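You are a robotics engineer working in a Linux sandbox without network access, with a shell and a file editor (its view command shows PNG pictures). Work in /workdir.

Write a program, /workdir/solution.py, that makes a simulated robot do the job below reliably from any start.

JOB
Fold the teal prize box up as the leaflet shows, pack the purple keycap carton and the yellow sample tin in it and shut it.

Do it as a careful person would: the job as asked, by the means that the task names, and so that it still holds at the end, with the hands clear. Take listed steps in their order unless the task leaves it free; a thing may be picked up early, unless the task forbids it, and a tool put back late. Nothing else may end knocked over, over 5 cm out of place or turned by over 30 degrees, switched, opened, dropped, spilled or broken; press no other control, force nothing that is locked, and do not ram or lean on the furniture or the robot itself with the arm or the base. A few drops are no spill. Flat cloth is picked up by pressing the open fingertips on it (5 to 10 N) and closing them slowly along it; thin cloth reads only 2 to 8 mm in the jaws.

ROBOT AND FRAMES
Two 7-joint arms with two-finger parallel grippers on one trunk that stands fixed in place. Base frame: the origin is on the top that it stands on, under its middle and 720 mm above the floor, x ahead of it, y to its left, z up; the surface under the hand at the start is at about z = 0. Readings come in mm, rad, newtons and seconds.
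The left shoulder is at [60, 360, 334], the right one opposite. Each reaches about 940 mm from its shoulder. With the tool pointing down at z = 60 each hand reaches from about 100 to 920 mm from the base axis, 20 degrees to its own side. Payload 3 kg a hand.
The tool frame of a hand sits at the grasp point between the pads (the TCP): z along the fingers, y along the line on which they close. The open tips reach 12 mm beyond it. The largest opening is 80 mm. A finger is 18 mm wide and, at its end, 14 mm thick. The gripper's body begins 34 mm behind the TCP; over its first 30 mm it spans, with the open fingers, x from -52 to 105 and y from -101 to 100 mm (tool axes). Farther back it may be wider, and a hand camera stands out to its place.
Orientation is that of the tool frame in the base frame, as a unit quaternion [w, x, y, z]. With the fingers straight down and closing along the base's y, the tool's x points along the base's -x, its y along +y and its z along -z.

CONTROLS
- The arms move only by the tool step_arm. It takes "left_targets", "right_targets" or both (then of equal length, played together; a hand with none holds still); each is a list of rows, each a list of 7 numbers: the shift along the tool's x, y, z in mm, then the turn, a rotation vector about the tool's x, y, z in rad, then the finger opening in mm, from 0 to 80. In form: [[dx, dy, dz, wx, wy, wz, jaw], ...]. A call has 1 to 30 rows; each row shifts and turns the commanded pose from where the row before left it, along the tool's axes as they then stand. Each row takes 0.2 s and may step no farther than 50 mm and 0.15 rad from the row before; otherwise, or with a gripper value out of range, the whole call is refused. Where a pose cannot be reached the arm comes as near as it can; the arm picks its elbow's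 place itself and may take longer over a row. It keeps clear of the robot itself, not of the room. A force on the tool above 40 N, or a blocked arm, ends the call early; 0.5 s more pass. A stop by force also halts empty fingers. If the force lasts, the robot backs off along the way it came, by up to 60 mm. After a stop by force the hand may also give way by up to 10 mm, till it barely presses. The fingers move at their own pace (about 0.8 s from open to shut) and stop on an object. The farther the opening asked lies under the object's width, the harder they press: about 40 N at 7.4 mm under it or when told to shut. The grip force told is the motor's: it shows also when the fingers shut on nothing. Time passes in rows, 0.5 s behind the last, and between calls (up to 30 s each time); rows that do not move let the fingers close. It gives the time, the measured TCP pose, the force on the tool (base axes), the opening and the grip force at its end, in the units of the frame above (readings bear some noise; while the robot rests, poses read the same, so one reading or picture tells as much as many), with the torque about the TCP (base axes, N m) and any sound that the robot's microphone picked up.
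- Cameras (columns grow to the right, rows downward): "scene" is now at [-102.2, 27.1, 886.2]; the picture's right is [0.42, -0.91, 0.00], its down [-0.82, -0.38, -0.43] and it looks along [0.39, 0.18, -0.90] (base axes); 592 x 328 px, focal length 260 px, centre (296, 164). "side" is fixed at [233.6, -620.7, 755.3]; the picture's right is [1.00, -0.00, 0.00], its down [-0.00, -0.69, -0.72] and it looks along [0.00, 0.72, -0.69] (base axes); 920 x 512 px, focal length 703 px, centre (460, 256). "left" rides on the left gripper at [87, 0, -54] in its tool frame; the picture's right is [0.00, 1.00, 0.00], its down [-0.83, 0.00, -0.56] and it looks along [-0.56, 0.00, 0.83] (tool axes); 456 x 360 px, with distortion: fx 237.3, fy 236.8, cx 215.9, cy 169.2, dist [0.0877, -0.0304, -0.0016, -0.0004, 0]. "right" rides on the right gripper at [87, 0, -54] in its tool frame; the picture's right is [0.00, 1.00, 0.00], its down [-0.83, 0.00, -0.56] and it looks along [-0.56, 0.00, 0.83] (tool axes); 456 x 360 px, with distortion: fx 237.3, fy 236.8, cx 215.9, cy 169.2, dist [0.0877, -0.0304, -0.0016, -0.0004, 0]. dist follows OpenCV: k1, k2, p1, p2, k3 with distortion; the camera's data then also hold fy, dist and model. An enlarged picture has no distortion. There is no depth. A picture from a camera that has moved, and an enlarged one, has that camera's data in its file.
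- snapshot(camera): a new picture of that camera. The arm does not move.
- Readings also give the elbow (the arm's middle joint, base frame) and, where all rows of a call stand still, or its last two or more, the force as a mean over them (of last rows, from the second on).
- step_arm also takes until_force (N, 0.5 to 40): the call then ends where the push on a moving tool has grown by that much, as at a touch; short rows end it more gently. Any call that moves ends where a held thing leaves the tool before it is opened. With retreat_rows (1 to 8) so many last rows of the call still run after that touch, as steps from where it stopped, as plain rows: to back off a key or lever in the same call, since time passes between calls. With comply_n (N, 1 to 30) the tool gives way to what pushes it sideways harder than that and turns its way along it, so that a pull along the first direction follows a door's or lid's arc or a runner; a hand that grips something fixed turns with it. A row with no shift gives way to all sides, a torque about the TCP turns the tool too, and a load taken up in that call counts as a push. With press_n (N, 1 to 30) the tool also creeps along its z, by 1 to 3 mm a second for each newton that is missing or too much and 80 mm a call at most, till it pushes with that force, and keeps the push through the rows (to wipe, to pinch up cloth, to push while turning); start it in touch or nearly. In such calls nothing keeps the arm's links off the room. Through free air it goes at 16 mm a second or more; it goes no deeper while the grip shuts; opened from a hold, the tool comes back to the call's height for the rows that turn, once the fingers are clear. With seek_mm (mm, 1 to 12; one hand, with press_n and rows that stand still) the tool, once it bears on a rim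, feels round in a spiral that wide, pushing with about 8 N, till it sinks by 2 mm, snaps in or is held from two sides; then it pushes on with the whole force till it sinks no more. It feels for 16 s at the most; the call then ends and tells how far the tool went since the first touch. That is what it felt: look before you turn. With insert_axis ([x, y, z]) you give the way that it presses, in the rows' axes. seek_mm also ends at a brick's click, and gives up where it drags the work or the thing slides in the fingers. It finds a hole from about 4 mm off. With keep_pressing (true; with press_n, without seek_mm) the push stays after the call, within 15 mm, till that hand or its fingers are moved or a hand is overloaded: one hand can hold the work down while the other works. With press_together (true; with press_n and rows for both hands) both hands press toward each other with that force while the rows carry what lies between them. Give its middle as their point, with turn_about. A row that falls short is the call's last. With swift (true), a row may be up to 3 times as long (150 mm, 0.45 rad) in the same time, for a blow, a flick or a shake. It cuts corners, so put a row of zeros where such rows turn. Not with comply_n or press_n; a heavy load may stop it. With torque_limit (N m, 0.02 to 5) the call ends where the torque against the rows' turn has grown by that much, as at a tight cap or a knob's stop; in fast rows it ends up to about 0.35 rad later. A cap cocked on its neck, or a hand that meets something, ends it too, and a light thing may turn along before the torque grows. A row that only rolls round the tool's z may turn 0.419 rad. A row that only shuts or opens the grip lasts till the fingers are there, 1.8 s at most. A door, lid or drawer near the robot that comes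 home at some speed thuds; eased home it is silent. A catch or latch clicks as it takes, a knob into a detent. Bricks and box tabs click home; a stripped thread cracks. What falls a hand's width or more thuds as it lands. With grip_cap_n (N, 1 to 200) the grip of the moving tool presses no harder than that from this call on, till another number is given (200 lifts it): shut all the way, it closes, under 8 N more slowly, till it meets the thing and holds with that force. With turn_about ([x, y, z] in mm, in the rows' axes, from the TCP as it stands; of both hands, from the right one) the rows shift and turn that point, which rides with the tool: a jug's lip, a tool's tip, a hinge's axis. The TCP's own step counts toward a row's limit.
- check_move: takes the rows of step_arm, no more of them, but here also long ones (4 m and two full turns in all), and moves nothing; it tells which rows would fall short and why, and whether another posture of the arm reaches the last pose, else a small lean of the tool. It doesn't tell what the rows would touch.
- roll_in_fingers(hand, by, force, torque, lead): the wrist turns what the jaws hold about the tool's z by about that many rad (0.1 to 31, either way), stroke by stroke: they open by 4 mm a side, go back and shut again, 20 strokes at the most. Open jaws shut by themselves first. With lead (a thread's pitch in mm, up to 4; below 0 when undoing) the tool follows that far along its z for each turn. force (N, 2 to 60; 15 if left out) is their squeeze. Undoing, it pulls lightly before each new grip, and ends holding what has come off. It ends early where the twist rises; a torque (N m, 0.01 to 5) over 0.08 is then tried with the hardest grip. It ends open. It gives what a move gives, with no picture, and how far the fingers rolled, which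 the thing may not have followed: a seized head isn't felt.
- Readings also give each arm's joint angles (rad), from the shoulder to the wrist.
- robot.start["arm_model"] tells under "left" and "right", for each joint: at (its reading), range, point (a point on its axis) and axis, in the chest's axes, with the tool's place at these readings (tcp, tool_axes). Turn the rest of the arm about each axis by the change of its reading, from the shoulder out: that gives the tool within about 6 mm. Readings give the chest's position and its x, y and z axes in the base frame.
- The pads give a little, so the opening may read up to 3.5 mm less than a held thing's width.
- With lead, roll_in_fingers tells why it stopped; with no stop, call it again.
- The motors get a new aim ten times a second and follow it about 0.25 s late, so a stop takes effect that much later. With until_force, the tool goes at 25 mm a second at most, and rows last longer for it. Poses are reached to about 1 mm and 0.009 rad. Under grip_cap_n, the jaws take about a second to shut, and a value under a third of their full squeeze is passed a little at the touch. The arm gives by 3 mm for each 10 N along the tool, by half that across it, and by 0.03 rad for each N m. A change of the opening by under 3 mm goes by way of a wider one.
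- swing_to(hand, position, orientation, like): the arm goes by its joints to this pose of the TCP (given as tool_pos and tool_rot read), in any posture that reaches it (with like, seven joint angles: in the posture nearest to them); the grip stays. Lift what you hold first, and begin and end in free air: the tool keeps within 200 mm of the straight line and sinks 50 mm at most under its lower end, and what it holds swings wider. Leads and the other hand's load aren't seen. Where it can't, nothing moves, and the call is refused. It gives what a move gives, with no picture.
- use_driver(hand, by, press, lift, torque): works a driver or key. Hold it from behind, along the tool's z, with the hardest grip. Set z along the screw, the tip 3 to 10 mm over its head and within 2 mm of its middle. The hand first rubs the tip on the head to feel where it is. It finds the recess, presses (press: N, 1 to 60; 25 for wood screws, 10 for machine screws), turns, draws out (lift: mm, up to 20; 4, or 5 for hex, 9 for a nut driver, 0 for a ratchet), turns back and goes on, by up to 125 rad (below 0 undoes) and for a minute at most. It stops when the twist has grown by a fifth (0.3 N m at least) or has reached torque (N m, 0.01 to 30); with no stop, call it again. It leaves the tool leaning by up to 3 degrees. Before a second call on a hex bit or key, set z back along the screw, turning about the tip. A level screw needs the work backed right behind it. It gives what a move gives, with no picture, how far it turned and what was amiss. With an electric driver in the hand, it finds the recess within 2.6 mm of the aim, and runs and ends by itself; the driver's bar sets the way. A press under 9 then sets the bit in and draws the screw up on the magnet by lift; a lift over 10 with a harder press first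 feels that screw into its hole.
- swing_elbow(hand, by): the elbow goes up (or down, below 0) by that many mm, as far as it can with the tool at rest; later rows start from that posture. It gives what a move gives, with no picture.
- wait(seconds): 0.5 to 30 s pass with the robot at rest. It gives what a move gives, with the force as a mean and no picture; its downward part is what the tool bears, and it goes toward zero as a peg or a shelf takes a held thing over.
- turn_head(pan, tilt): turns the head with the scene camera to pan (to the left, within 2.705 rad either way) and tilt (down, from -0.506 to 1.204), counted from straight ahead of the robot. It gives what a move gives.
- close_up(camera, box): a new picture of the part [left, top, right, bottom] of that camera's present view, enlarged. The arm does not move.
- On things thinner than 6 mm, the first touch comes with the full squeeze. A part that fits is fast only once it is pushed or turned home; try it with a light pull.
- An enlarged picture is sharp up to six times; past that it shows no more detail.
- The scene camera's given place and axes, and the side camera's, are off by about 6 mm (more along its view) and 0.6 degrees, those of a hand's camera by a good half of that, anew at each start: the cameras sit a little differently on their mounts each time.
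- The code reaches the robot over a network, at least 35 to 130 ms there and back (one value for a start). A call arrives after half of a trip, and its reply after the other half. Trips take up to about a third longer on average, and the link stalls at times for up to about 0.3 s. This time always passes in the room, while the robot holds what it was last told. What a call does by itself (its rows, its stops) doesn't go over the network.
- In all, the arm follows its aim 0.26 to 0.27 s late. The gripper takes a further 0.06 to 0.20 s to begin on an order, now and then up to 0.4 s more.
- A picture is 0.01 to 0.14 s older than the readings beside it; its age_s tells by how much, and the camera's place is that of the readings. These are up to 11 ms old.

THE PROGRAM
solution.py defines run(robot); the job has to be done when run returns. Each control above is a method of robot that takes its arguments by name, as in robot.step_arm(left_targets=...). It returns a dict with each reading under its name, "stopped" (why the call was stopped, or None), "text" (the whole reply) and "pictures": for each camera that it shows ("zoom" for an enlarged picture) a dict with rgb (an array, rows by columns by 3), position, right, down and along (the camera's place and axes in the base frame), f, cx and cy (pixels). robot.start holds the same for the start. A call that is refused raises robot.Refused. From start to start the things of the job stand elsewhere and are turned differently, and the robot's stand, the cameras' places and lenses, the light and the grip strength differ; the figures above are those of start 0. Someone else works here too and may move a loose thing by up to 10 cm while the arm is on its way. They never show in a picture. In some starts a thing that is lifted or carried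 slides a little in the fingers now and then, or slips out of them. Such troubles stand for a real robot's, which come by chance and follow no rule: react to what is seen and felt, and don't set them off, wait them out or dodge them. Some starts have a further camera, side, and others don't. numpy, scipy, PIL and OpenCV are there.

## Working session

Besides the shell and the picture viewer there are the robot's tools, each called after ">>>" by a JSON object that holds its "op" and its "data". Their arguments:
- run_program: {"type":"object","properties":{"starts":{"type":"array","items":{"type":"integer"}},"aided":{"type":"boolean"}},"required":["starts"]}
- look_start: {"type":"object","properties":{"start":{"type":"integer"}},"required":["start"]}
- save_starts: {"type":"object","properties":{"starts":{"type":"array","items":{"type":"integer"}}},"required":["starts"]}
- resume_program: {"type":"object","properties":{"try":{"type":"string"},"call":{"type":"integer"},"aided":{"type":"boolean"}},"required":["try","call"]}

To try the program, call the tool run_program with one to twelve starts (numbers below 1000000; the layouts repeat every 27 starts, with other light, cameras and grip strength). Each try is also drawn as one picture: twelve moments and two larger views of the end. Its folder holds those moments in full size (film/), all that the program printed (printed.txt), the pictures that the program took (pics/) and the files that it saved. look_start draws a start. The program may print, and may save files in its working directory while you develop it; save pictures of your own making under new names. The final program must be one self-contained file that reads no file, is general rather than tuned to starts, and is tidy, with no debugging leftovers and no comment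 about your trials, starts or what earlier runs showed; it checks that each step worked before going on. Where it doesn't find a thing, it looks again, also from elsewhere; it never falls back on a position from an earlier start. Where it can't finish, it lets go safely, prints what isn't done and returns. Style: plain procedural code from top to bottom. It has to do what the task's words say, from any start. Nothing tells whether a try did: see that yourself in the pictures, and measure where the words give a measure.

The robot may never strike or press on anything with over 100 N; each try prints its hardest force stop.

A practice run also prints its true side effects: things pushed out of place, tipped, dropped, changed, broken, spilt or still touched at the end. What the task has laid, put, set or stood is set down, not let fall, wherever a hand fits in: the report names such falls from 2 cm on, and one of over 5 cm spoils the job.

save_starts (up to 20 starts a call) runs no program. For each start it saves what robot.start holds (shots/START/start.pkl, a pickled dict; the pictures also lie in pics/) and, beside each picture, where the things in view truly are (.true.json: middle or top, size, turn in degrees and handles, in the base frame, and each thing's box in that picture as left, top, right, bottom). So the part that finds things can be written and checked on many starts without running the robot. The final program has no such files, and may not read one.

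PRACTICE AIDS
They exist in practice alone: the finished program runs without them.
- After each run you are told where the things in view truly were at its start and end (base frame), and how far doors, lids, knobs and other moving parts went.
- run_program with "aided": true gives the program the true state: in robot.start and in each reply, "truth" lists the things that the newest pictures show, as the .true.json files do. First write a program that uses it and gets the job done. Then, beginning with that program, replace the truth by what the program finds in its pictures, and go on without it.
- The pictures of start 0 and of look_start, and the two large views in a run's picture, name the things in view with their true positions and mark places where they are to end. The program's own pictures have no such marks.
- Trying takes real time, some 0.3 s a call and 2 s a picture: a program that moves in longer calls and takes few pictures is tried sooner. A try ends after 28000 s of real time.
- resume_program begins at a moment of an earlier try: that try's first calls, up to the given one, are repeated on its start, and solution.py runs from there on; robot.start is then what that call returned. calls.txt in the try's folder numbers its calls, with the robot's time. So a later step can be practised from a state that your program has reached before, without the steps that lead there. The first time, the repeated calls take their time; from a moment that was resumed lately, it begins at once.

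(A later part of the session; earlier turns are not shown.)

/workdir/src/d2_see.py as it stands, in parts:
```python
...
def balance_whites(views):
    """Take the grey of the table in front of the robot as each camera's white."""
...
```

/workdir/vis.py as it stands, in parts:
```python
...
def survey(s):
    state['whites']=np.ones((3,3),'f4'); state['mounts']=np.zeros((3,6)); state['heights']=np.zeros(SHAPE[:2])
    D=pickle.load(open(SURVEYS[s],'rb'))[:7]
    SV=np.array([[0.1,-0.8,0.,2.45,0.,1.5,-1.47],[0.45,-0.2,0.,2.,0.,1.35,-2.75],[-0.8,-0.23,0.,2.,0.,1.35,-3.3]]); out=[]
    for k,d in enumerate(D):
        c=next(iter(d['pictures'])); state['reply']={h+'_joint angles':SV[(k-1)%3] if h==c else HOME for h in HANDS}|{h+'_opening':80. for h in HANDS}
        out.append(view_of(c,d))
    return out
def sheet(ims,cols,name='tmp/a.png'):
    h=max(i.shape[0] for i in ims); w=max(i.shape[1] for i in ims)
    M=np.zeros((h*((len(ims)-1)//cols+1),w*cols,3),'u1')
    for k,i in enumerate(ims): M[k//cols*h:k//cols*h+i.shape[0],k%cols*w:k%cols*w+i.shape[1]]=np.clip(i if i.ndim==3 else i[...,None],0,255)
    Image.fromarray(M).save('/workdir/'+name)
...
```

>>> {"op": "run_program", "data": {"starts": [18,19,20,21,22,23,24,25,26]}}

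```text
start 18: the program ran to its end; ended at 39 s after 25 calls; force stops 0; side effects: none; picture: runs/060_start18/film.png
truly, at the start (base frame, mm): teal prize box middle [103.0, 182.0, 2.0], turned -72.0 degrees; purple keycap carton middle [115.0, 612.0, 16.0], turned -170.0 degrees; teal prize box inside top [105.0, 182.0, 3.0], turned -72.0 degrees; yellow sample tin middle [34.0, 598.0, 16.0], turned -170.0 degrees; leaflet middle [624.0, 147.0, 133.0], turned -97.0 degrees; prizes board middle [74.0, 617.0, 4.0], turned -170.0 degrees; teal prize box right lid wing middle [330.0, 145.0, 2.0], turned to 0.0 degrees (shut 90.0, open 0.0); teal prize box right back ear middle [236.0, 103.0, 2.0], turned to 0.0 degrees (shut 90.0, open 0.0); teal prize box lid flap middle [383.0, 273.0, 2.0], turned to -0.0 degrees (shut 90.0, open 0.0); orange t-shirt middle [358.0, 669.0, 28.0]; teal prize box lid middle [294.0, 244.0, 2.0], turned to -0.0 degrees (shut 90.0, open 0.0); folded purple t-shirt middle [371.0, -281.0, 31.0], turned -89.0 degrees; teal t-shirt middle [606.0, -289.0, 28.0]; folded purple t-shirt middle [364.0, -276.0, 10.0], turned -91.0 degrees; teal prize box back wall middle [201.0, 214.0, 2.0], turned to -0.0 degrees (shut 90.0, open 0.0); teal prize box right side middle [139.0, 71.0, 2.0], turned to -0.0 degrees (shut 90.0, open 0.0)
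truly, at the end (base frame, mm): teal prize box middle [103.0, 182.0, 2.0], turned -72.0 degrees; purple keycap carton middle [115.0, 612.0, 16.0], turned -170.0 degrees; teal prize box inside top [105.0, 182.0, 3.0], turned -72.0 degrees; yellow sample tin middle [34.0, 598.0, 16.0], turned -170.0 degrees; orange t-shirt middle [358.0, 669.0, 28.0]
truly, parts that move: teal prize box right lid wing turns from 90 (shut) to 0 (open) degrees: 0 at the start, 0 to 0 on the way, 0 at the end; teal prize box right back ear turns from 90 (shut) to 0 (open) degrees: 0 at the start, 0 to 0 on the way, 0 at the end; teal prize box lid flap turns from 90 (shut) to 0 (open) degrees: -0 at the start, -0 to -0 on the way, -0 at the end; teal prize box lid turns from 90 (shut) to 0 (open) degrees: -0 at the start, -0 to -0 on the way, -0 at the end; teal prize box back wall turns from 90 (shut) to 0 (open) degrees: -0 at the start, -0 to -0 on the way, -0 at the end; teal prize box right side turns from 90 (shut) to 0 (open) degrees: -0 at the start, -0 to -0 on the way, -0 at the end
real 01:14:28 34.031758069992065 1.40719117

start 19: the program ran to its end; ended at 37 s after 24 calls; force stops 0; side effects: none; picture: runs/060_start19/film.png
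truly, at the start (base frame, mm): teal prize box middle [233.0, 226.0, 2.0], turned 100.0 degrees; purple keycap carton middle [417.0, -23.0, 16.0], turned 126.0 degrees; teal prize box inside top [231.0, 226.0, 3.0], turned 100.0 degrees; yellow sample tin middle [369.0, 43.0, 16.0], turned 126.0 degrees; teal prize box right front ear middle [313.0, 359.0, 2.0], turned to -0.0 degrees (shut 90.0, open 0.0); prizes board middle [403.0, 16.0, 4.0], turned 126.0 degrees; teal prize box inner wall middle [393.0, 256.0, 2.0], turned to 0.0 degrees (shut 90.0, open 0.0); teal prize box wall top middle [364.0, 250.0, 2.0], turned to -0.0 degrees (shut 90.0, open 0.0); teal prize box left front ear middle [355.0, 131.0, 2.0], turned to -0.0 degrees (shut 90.0, open 0.0); teal prize box front wall middle [334.0, 245.0, 2.0], turned to -0.0 degrees (shut 90.0, open 0.0); teal prize box right side middle [212.0, 341.0, 2.0], turned to -0.0 degrees (shut 90.0, open 0.0); orange t-shirt middle [361.0, -231.0, 28.0]; teal prize box left side middle [254.0, 112.0, 2.0], turned to -0.0 degrees (shut 90.0, open 0.0)
truly, at the end (base frame, mm): teal prize box middle [233.0, 226.0, 2.0], turned 100.0 degrees; purple keycap carton middle [417.0, -23.0, 16.0], turned 126.0 degrees; teal prize box inside top [231.0, 226.0, 3.0], turned 100.0 degrees; yellow sample tin middle [369.0, 43.0, 16.0], turned 126.0 degrees
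truly, parts that move: teal prize box right front ear turns from 90 (shut) to 0 (open) degrees: -0 at the start, -0 to -0 on the way, -0 at the end; teal prize box inner wall turns from 90 (shut) to 0 (open) degrees: 0 at the start, 0 to 0 on the way, 0 at the end; teal prize box wall top turns from 90 (shut) to 0 (open) degrees: -0 at the start, -0 to -0 on the way, -0 at the end; teal prize box left front ear turns from 90 (shut) to 0 (open) degrees: -0 at the start, -0 to -0 on the way, -0 at the end; teal prize box front wall turns from 90 (shut) to 0 (open) degrees: -0 at the start, -0 to -0 on the way, -0 at the end; teal prize box right side turns from 90 (shut) to 0 (open) degrees: -0 at the start, -0 to -0 on the way, -0 at the end; teal prize box left side turns from 90 (shut) to 0 (open) degrees: -0 at the start, -0 to -0 on the way, -0 at the end
real 01:15:01 31.036895990371704 1.777539834

start 20: the program ran to its end; ended at 35 s after 25 calls; force stops 0; side effects: none; picture: runs/060_start20/film.png
truly, at the start (base frame, mm): teal prize box middle [245.0, 186.0, 2.0], turned 139.0 degrees; purple keycap carton middle [475.0, 14.0, 16.0], turned 135.0 degrees; teal prize box inside top [244.0, 185.0, 3.0], turned 139.0 degrees; yellow sample tin middle [416.0, 72.0, 16.0], turned 135.0 degrees; teal prize box inner wall middle [352.0, 309.0, 2.0], turned to 0.0 degrees (shut 90.0, open 0.0); prizes board middle [455.0, 51.0, 4.0], turned 135.0 degrees; teal prize box wall top middle [333.0, 287.0, 2.0], turned to 0.0 degrees (shut 90.0, open 0.0); teal prize box front wall middle [313.0, 264.0, 2.0], turned to -0.0 degrees (shut 90.0, open 0.0); teal prize box right front ear middle [225.0, 340.0, 2.0], turned to -0.0 degrees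 (shut 90.0, open 0.0); teal prize box left front ear middle [400.0, 187.0, 2.0], turned to -0.0 degrees (shut 90.0, open 0.0)
truly, at the end (base frame, mm): teal prize box middle [245.0, 186.0, 2.0], turned 139.0 degrees; purple keycap carton middle [475.0, 14.0, 16.0], turned 135.0 degrees; teal prize box inside top [244.0, 185.0, 3.0], turned 139.0 degrees; yellow sample tin middle [416.0, 72.0, 16.0], turned 135.0 degrees
truly, parts that move: teal prize box inner wall turns from 90 (shut) to 0 (open) degrees: 0 at the start, 0 to 0 on the way, 0 at the end; teal prize box wall top turns from 90 (shut) to 0 (open) degrees: 0 at the start, 0 to 0 on the way, 0 at the end; teal prize box front wall turns from 90 (shut) to 0 (open) degrees: -0 at the start, -0 to -0 on the way, -0 at the end; teal prize box right front ear turns from 90 (shut) to 0 (open) degrees: -0 at the start, -0 to -0 on the way, -0 at the end; teal prize box left front ear turns from 90 (shut) to 0 (open) degrees: -0 at the start, -0 to -0 on the way, -0 at the end
real 01:14:27 34.165637254714966 1.964047666

start 21: the program ran to its end; ended at 38 s after 25 calls; force stops 0; side effects: none; picture: runs/060_start21/film.png
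truly, at the start (base frame, mm): teal prize box middle [189.0, 269.0, 2.0], turned 132.0 degrees; purple keycap carton middle [440.0, 112.0, 16.0], turned -73.0 degrees; teal prize box inside top [188.0, 268.0, 3.0], turned 132.0 degrees; yellow sample tin middle [465.0, 34.0, 16.0], turned -73.0 degrees; teal prize box inner wall middle [309.0, 378.0, 2.0], turned to -0.0 degrees (shut 90.0, open 0.0); prizes board middle [441.0, 70.0, 4.0], turned -73.0 degrees; teal prize box wall top middle [288.0, 358.0, 2.0], turned to -0.0 degrees (shut 90.0, open 0.0); teal prize box front wall middle [265.0, 338.0, 2.0], turned to -0.0 degrees (shut 90.0, open 0.0); teal prize box right front ear middle [187.0, 424.0, 2.0], turned to -0.0 degrees (shut 90.0, open 0.0); teal prize box left front ear middle [343.0, 252.0, 2.0], turned to -0.0 degrees (shut 90.0, open 0.0); teal prize box right side middle [111.0, 355.0, 2.0], turned to -0.0 degrees (shut 90.0, open 0.0); teal prize box left side middle [267.0, 183.0, 2.0], turned to -0.0 degrees (shut 90.0, open 0.0); orange t-shirt middle [361.0, -231.0, 28.0]
truly, at the end (base frame, mm): teal prize box middle [189.0, 269.0, 2.0], turned 132.0 degrees; purple keycap carton middle [440.0, 112.0, 16.0], turned -73.0 degrees; teal prize box inside top [188.0, 268.0, 3.0], turned 132.0 degrees; yellow sample tin middle [465.0, 34.0, 16.0], turned -73.0 degrees
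truly, parts that move: teal prize box inner wall turns from 90 (shut) to 0 (open) degrees: -0 at the start, -0 to -0 on the way, -0 at the end; teal prize box wall top turns from 90 (shut) to 0 (open) degrees: -0 at the start, -0 to -0 on the way, -0 at the end; teal prize box front wall turns from 90 (shut) to 0 (open) degrees: -0 at the start, -0 to -0 on the way, -0 at the end; teal prize box right front ear turns from 90 (shut) to 0 (open) degrees: -0 at the start, -0 to -0 on the way, -0 at the end; teal prize box left front ear turns from 90 (shut) to 0 (open) degrees: -0 at the start, -0 to -0 on the way, -0 at the end; teal prize box right side turns from 90 (shut) to 0 (open) degrees: -0 at the start, -0 to -0 on the way, -0 at the end; teal prize box left side turns from 90 (shut) to 0 (open) degrees: -0 at the start, -0 to -0 on the way, -0 at the end
real 01:14:26 33.37261128425598 2.069495798

start 22: the program ran to its end; ended at 38 s after 25 calls; force stops 0; side effects: none; picture: runs/060_start22/film.png
truly, at the start (base frame, mm): teal prize box middle [167.0, 177.0, 2.0], turned -125.0 degrees; purple keycap carton middle [148.0, 614.0, 16.0], turned -165.0 degrees; teal prize box inside top [169.0, 176.0, 3.0], turned -125.0 degrees; yellow sample tin middle [69.0, 593.0, 16.0], turned -165.0 degrees; leaflet middle [616.0, 138.0, 133.0], turned -96.0 degrees; prizes board middle [107.0, 615.0, 4.0], turned -165.0 degrees; teal prize box lid flap middle [408.0, 8.0, 2.0], turned to -0.0 degrees (shut 90.0, open 0.0); teal prize box left lid wing middle [395.0, 146.0, 2.0], turned to 0.0 degrees (shut 90.0, open 0.0); orange t-shirt middle [358.0, 668.0, 28.0]; teal prize box lid middle [332.0, 62.0, 2.0], turned to 0.0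 degrees (shut 90.0, open 0.0); teal t-shirt middle [606.0, -289.0, 28.0]; teal prize box right lid wing middle [274.0, -26.0, 2.0], turned to 0.0 degrees (shut 90.0, open 0.0); teal prize box left back ear middle [318.0, 213.0, 2.0], turned to 0.0 degrees (shut 90.0, open 0.0)
truly, at the end (base frame, mm): teal prize box middle [167.0, 177.0, 2.0], turned -125.0 degrees; purple keycap carton middle [148.0, 614.0, 16.0], turned -165.0 degrees; teal prize box inside top [169.0, 176.0, 3.0], turned -125.0 degrees; yellow sample tin middle [69.0, 593.0, 16.0], turned -165.0 degrees; orange t-shirt middle [358.0, 668.0, 28.0]
truly, parts that move: teal prize box lid flap turns from 90 (shut) to 0 (open) degrees: -0 at the start, -0 to -0 on the way, -0 at the end; teal prize box left lid wing turns from 90 (shut) to 0 (open) degrees: 0 at the start, 0 to 0 on the way, 0 at the end; teal prize box lid turns from 90 (shut) to 0 (open) degrees: 0 at the start, 0 to 0 on the way, 0 at the end; teal prize box right lid wing turns from 90 (shut) to 0 (open) degrees: 0 at the start, 0 to 0 on the way, 0 at the end; teal prize box left back ear turns from 90 (shut) to 0 (open) degrees: 0 at the start, 0 to 0 on the way, 0 at the end
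real 01:15:02 33.186500549316406 1.62571738

start 23: the program ran to its end; ended at 40 s after 26 calls; force stops 0; side effects: none; picture: runs/060_start23/film.png
truly, at the start (base frame, mm): teal prize box middle [121.0, 161.0, 2.0], turned -83.0 degrees; purple keycap carton middle [94.0, 625.0, 16.0], turned -34.0 degrees; teal prize box inside top [122.0, 161.0, 3.0], turned -83.0 degrees; yellow sample tin middle [162.0, 579.0, 16.0], turned -34.0 degrees; prizes board middle [121.0, 593.0, 4.0], turned -34.0 degrees; leaflet middle [648.0, 267.0, 133.0], turned -90.0 degrees; teal prize box right lid wing middle [336.0, 80.0, 2.0], turned to 0.0 degrees (shut 90.0, open 0.0); teal prize box lid flap middle [413.0, 195.0, 2.0], turned to -0.0 degrees (shut 90.0, open 0.0); orange t-shirt middle [358.0, 668.0, 28.0]; teal t-shirt middle [606.0, -289.0, 28.0]; teal prize box lid middle [321.0, 184.0, 2.0], turned to -0.0 degrees (shut 90.0, open 0.0); folded purple t-shirt middle [370.0, -281.0, 31.0], turned -89.0 degrees; teal prize box right back ear middle [236.0, 57.0, 2.0], turned to 0.0 degrees (shut 90.0, open 0.0); folded purple t-shirt middle [364.0, -276.0, 10.0], turned -91.0 degrees
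truly, at the end (base frame, mm): teal prize box middle [121.0, 161.0, 2.0], turned -83.0 degrees; purple keycap carton middle [94.0, 625.0, 16.0], turned -34.0 degrees; teal prize box inside top [122.0, 161.0, 3.0], turned -83.0 degrees; yellow sample tin middle [162.0, 579.0, 16.0], turned -34.0 degrees; orange t-shirt middle [358.0, 668.0, 28.0]
truly, parts that move: teal prize box right lid wing turns from 90 (shut) to 0 (open) degrees: 0 at the start, 0 to 0 on the way, 0 at the end; teal prize box lid flap turns from 90 (shut) to 0 (open) degrees: -0 at the start, -0 to -0 on the way, -0 at the end; teal prize box lid turns from 90 (shut) to 0 (open) degrees: -0 at the start, -0 to -0 on the way, -0 at the end; teal prize box right back ear turns from 90 (shut) to 0 (open) degrees: 0 at the start, 0 to 0 on the way, 0 at the end
real 01:14:28 35.497222661972046 1.677951462

start 24: the program ran to its end; ended at 39 s after 25 calls; force stops 0; side effects: none; picture: runs/060_start24/film.png
truly, at the start (base frame, mm): teal prize box middle [197.0, -72.0, 2.0], turned -91.0 degrees; purple keycap carton middle [146.0, 222.0, 16.0], turned -114.0 degrees; teal prize box inside top [198.0, -72.0, 3.0], turned -91.0 degrees; yellow sample tin middle [114.0, 147.0, 16.0], turned -114.0 degrees; leaflet middle [620.0, -65.0, 133.0], turned -90.0 degrees; orange t-shirt middle [358.0, 368.0, 28.0]; teal prize box lid flap middle [491.0, -77.0, 2.0], turned to -0.0 degrees (shut 90.0, open 0.0); teal prize box left lid wing middle [403.0, 30.0, 2.0], turned to 0.0 degrees (shut 90.0, open 0.0); teal prize box lid middle [398.0, -75.0, 2.0], turned to 0.0 degrees (shut 90.0, open 0.0); teal prize box left back ear middle [301.0, 42.0, 2.0],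 turned to 0.0 degrees (shut 90.0, open 0.0); teal prize box right lid wing middle [399.0, -181.0, 2.0], turned to 0.0 degrees (shut 90.0, open 0.0); teal prize box back wall middle [300.0, -74.0, 2.0], turned to 0.0 degrees (shut 90.0, open 0.0); teal prize box right back ear middle [297.0, -189.0, 2.0], turned to 0.0 degrees (shut 90.0, open 0.0)
truly, at the end (base frame, mm): teal prize box middle [197.0, -72.0, 2.0], turned -91.0 degrees; purple keycap carton middle [146.0, 222.0, 16.0], turned -114.0 degrees; teal prize box inside top [198.0, -72.0, 3.0], turned -91.0 degrees; yellow sample tin middle [114.0, 147.0, 16.0], turned -114.0 degrees; folded purple t-shirt middle [370.0, -581.0, 31.0], turned -89.0 degrees; folded purple t-shirt middle [364.0, -576.0, 10.0], turned -91.0 degrees; teal t-shirt middle [606.0, -589.0, 28.0]
truly, parts that move: teal prize box lid flap turns from 90 (shut) to 0 (open) degrees: -0 at the start, -0 to -0 on the way, -0 at the end; teal prize box left lid wing turns from 90 (shut) to 0 (open) degrees: 0 at the start, 0 to 0 on the way, 0 at the end; teal prize box lid turns from 90 (shut) to 0 (open) degrees: 0 at the start, 0 to 0 on the way, 0 at the end; teal prize box left back ear turns from 90 (shut) to 0 (open) degrees: 0 at the start, 0 to 0 on the way, 0 at the end; teal prize box right lid wing turns from 90 (shut) to 0 (open) degrees: 0 at the start, 0 to 0 on the way, 0 at the end; teal prize box back wall turns from 90 (shut) to 0 (open) degrees: 0 at the start, 0 to 0 on the way, 0 at the end; teal prize box right back ear turns from 90 (shut) to 0 (open) degrees: 0 at the start, 0 to 0 on the way, 0 at the end
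real 01:14:55 32.328330755233765 2.755061196

start 25: the program ran to its end; ended at 37 s after 24 calls; force stops 0; side effects: none; picture: runs/060_start25/film.png
truly, at the start (base frame, mm): teal prize box middle [176.0, -132.0, 2.0], turned -109.0 degrees; purple keycap carton middle [32.0, 220.0, 16.0], turned -16.0 degrees; teal prize box inside top [178.0, -133.0, 3.0], turned -109.0 degrees; yellow sample tin middle [111.0, 197.0, 16.0], turned -16.0 degrees; leaflet middle [622.0, -111.0, 133.0], turned -93.0 degrees; teal prize box lid flap middle [455.0, -227.0, 2.0], turned to -0.0 degrees (shut 90.0, open 0.0); orange t-shirt middle [358.0, 369.0, 28.0]; teal prize box left lid wing middle [404.0, -98.0, 2.0], turned to 0.0 degrees (shut 90.0, open 0.0); teal prize box lid middle [367.0, -197.0, 2.0], turned to 0.0 degrees (shut 90.0, open 0.0); teal prize box right lid wing middle [336.0, -298.0, 2.0], turned to 0.0 degrees (shut 90.0, open 0.0); teal t-shirt middle [606.0, -589.0, 28.0]; teal prize box back wall middle [274.0, -165.0, 2.0], turned to 0.0 degrees (shut 90.0, open 0.0); teal prize box left back ear middle [311.0, -55.0, 2.0], turned to 0.0 degrees (shut 90.0, open 0.0)
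truly, at the end (base frame, mm): teal prize box middle [176.0, -132.0, 2.0], turned -109.0 degrees; purple keycap carton middle [32.0, 220.0, 16.0], turned -16.0 degrees; teal prize box inside top [178.0, -133.0, 3.0], turned -109.0 degrees; yellow sample tin middle [111.0, 197.0, 16.0], turned -16.0 degrees; folded purple t-shirt middle [371.0, -581.0, 31.0], turned -89.0 degrees; folded purple t-shirt middle [364.0, -576.0, 10.0], turned -91.0 degrees; teal t-shirt middle [606.0, -589.0, 28.0]
truly, parts that move: teal prize box lid flap turns from 90 (shut) to 0 (open) degrees: -0 at the start, -0 to -0 on the way, -0 at the end; teal prize box left lid wing turns from 90 (shut) to 0 (open) degrees: 0 at the start, 0 to 0 on the way, 0 at the end; teal prize box lid turns from 90 (shut) to 0 (open) degrees: 0 at the start, 0 to 0 on the way, 0 at the end; teal prize box right lid wing turns from 90 (shut) to 0 (open) degrees: 0 at the start, 0 to 0 on the way, 0 at the end; teal prize box back wall turns from 90 (shut) to 0 (open) degrees: 0 at the start, 0 to 0 on the way, 0 at the end; teal prize box left back ear turns from 90 (shut) to 0 (open) degrees: 0 at the start, 0 to 0 on the way, 0 at the end
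real 01:15:15 29.897724151611328 1.951511513

start 26: the program ran to its end; ended at 38 s after 25 calls; force stops 0; side effects: none; picture: runs/060_start26/film.png
truly, at the start (base frame, mm): teal prize box middle [222.0, 128.0, 2.0], turned 135.0 degrees; purple keycap carton middle [124.0, 595.0, 16.0], turned -157.0 degrees; teal prize box inside top [221.0, 126.0, 3.0], turned 135.0 degrees; yellow sample tin middle [49.0, 563.0, 16.0], turned -157.0 degrees; leaflet middle [627.0, 84.0, 133.0], turned -96.0 degrees; teal prize box left front ear middle [377.0, 119.0, 2.0], turned to -0.0 degrees (shut 90.0, open 0.0); teal prize box left side middle [305.0, 46.0, 2.0], turned to -0.0 degrees (shut 90.0, open 0.0); prizes board middle [83.0, 590.0, 4.0], turned -157.0 degrees; teal t-shirt middle [606.0, -289.0, 28.0]; teal prize box inner wall middle [336.0, 243.0, 2.0], turned to 0.0 degrees (shut 90.0, open 0.0); teal prize box wall top middle [316.0, 222.0, 2.0], turned to 0.0 degrees (shut 90.0, open 0.0); teal prize box front wall middle [295.0, 201.0, 2.0], turned to -0.0 degrees (shut 90.0, open 0.0); orange t-shirt middle [358.0, 668.0, 28.0]; teal prize box left back ear middle [232.0, -27.0, 2.0], turned to 0.0 degrees (shut 90.0, open 0.0)
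truly, at the end (base frame, mm): teal prize box middle [222.0, 128.0, 2.0], turned 135.0 degrees; purple keycap carton middle [124.0, 595.0, 16.0], turned -157.0 degrees; teal prize box inside top [221.0, 126.0, 3.0], turned 135.0 degrees; yellow sample tin middle [49.0, 563.0, 16.0], turned -157.0 degrees; orange t-shirt middle [358.0, 668.0, 28.0]
truly, parts that move: teal prize box left front ear turns from 90 (shut) to 0 (open) degrees: -0 at the start, -0 to -0 on the way, -0 at the end; teal prize box left side turns from 90 (shut) to 0 (open) degrees: -0 at the start, -0 to -0 on the way, -0 at the end; teal prize box inner wall turns from 90 (shut) to 0 (open) degrees: 0 at the start, 0 to 0 on the way, 0 at the end; teal prize box wall top turns from 90 (shut) to 0 (open) degrees: 0 at the start, 0 to 0 on the way, 0 at the end; teal prize box front wall turns from 90 (shut) to 0 (open) degrees: -0 at the start, -0 to -0 on the way, -0 at the end; teal prize box left back ear turns from 90 (shut) to 0 (open) degrees: 0 at the start, 0 to 0 on the way, 0 at the end
real 01:15:00 34.07000494003296 1.476509656
```

```bash
cd /workdir && cat > tmp/t10.py <<'E'
exec(open('/workdir/vis.py').read())
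s=int(sys.argv[1]); V_=survey(s); balance_whites(V_)
ims=[]
for v in V_:
    im=v['rgb'].copy(); im[~v['clear']]*=0.55; ims.append(im[:, :592])
sheet(ims,4)
E
python3 tmp/t10.py 20; python3 -c "
from PIL import Image
im=Image.open('/workdir/tmp/a.png'); print(im.size); im.resize((im.width*2//3,im.height*2//3)).save('/workdir/tmp/a.png')"
```

```text
(2368, 720)
```

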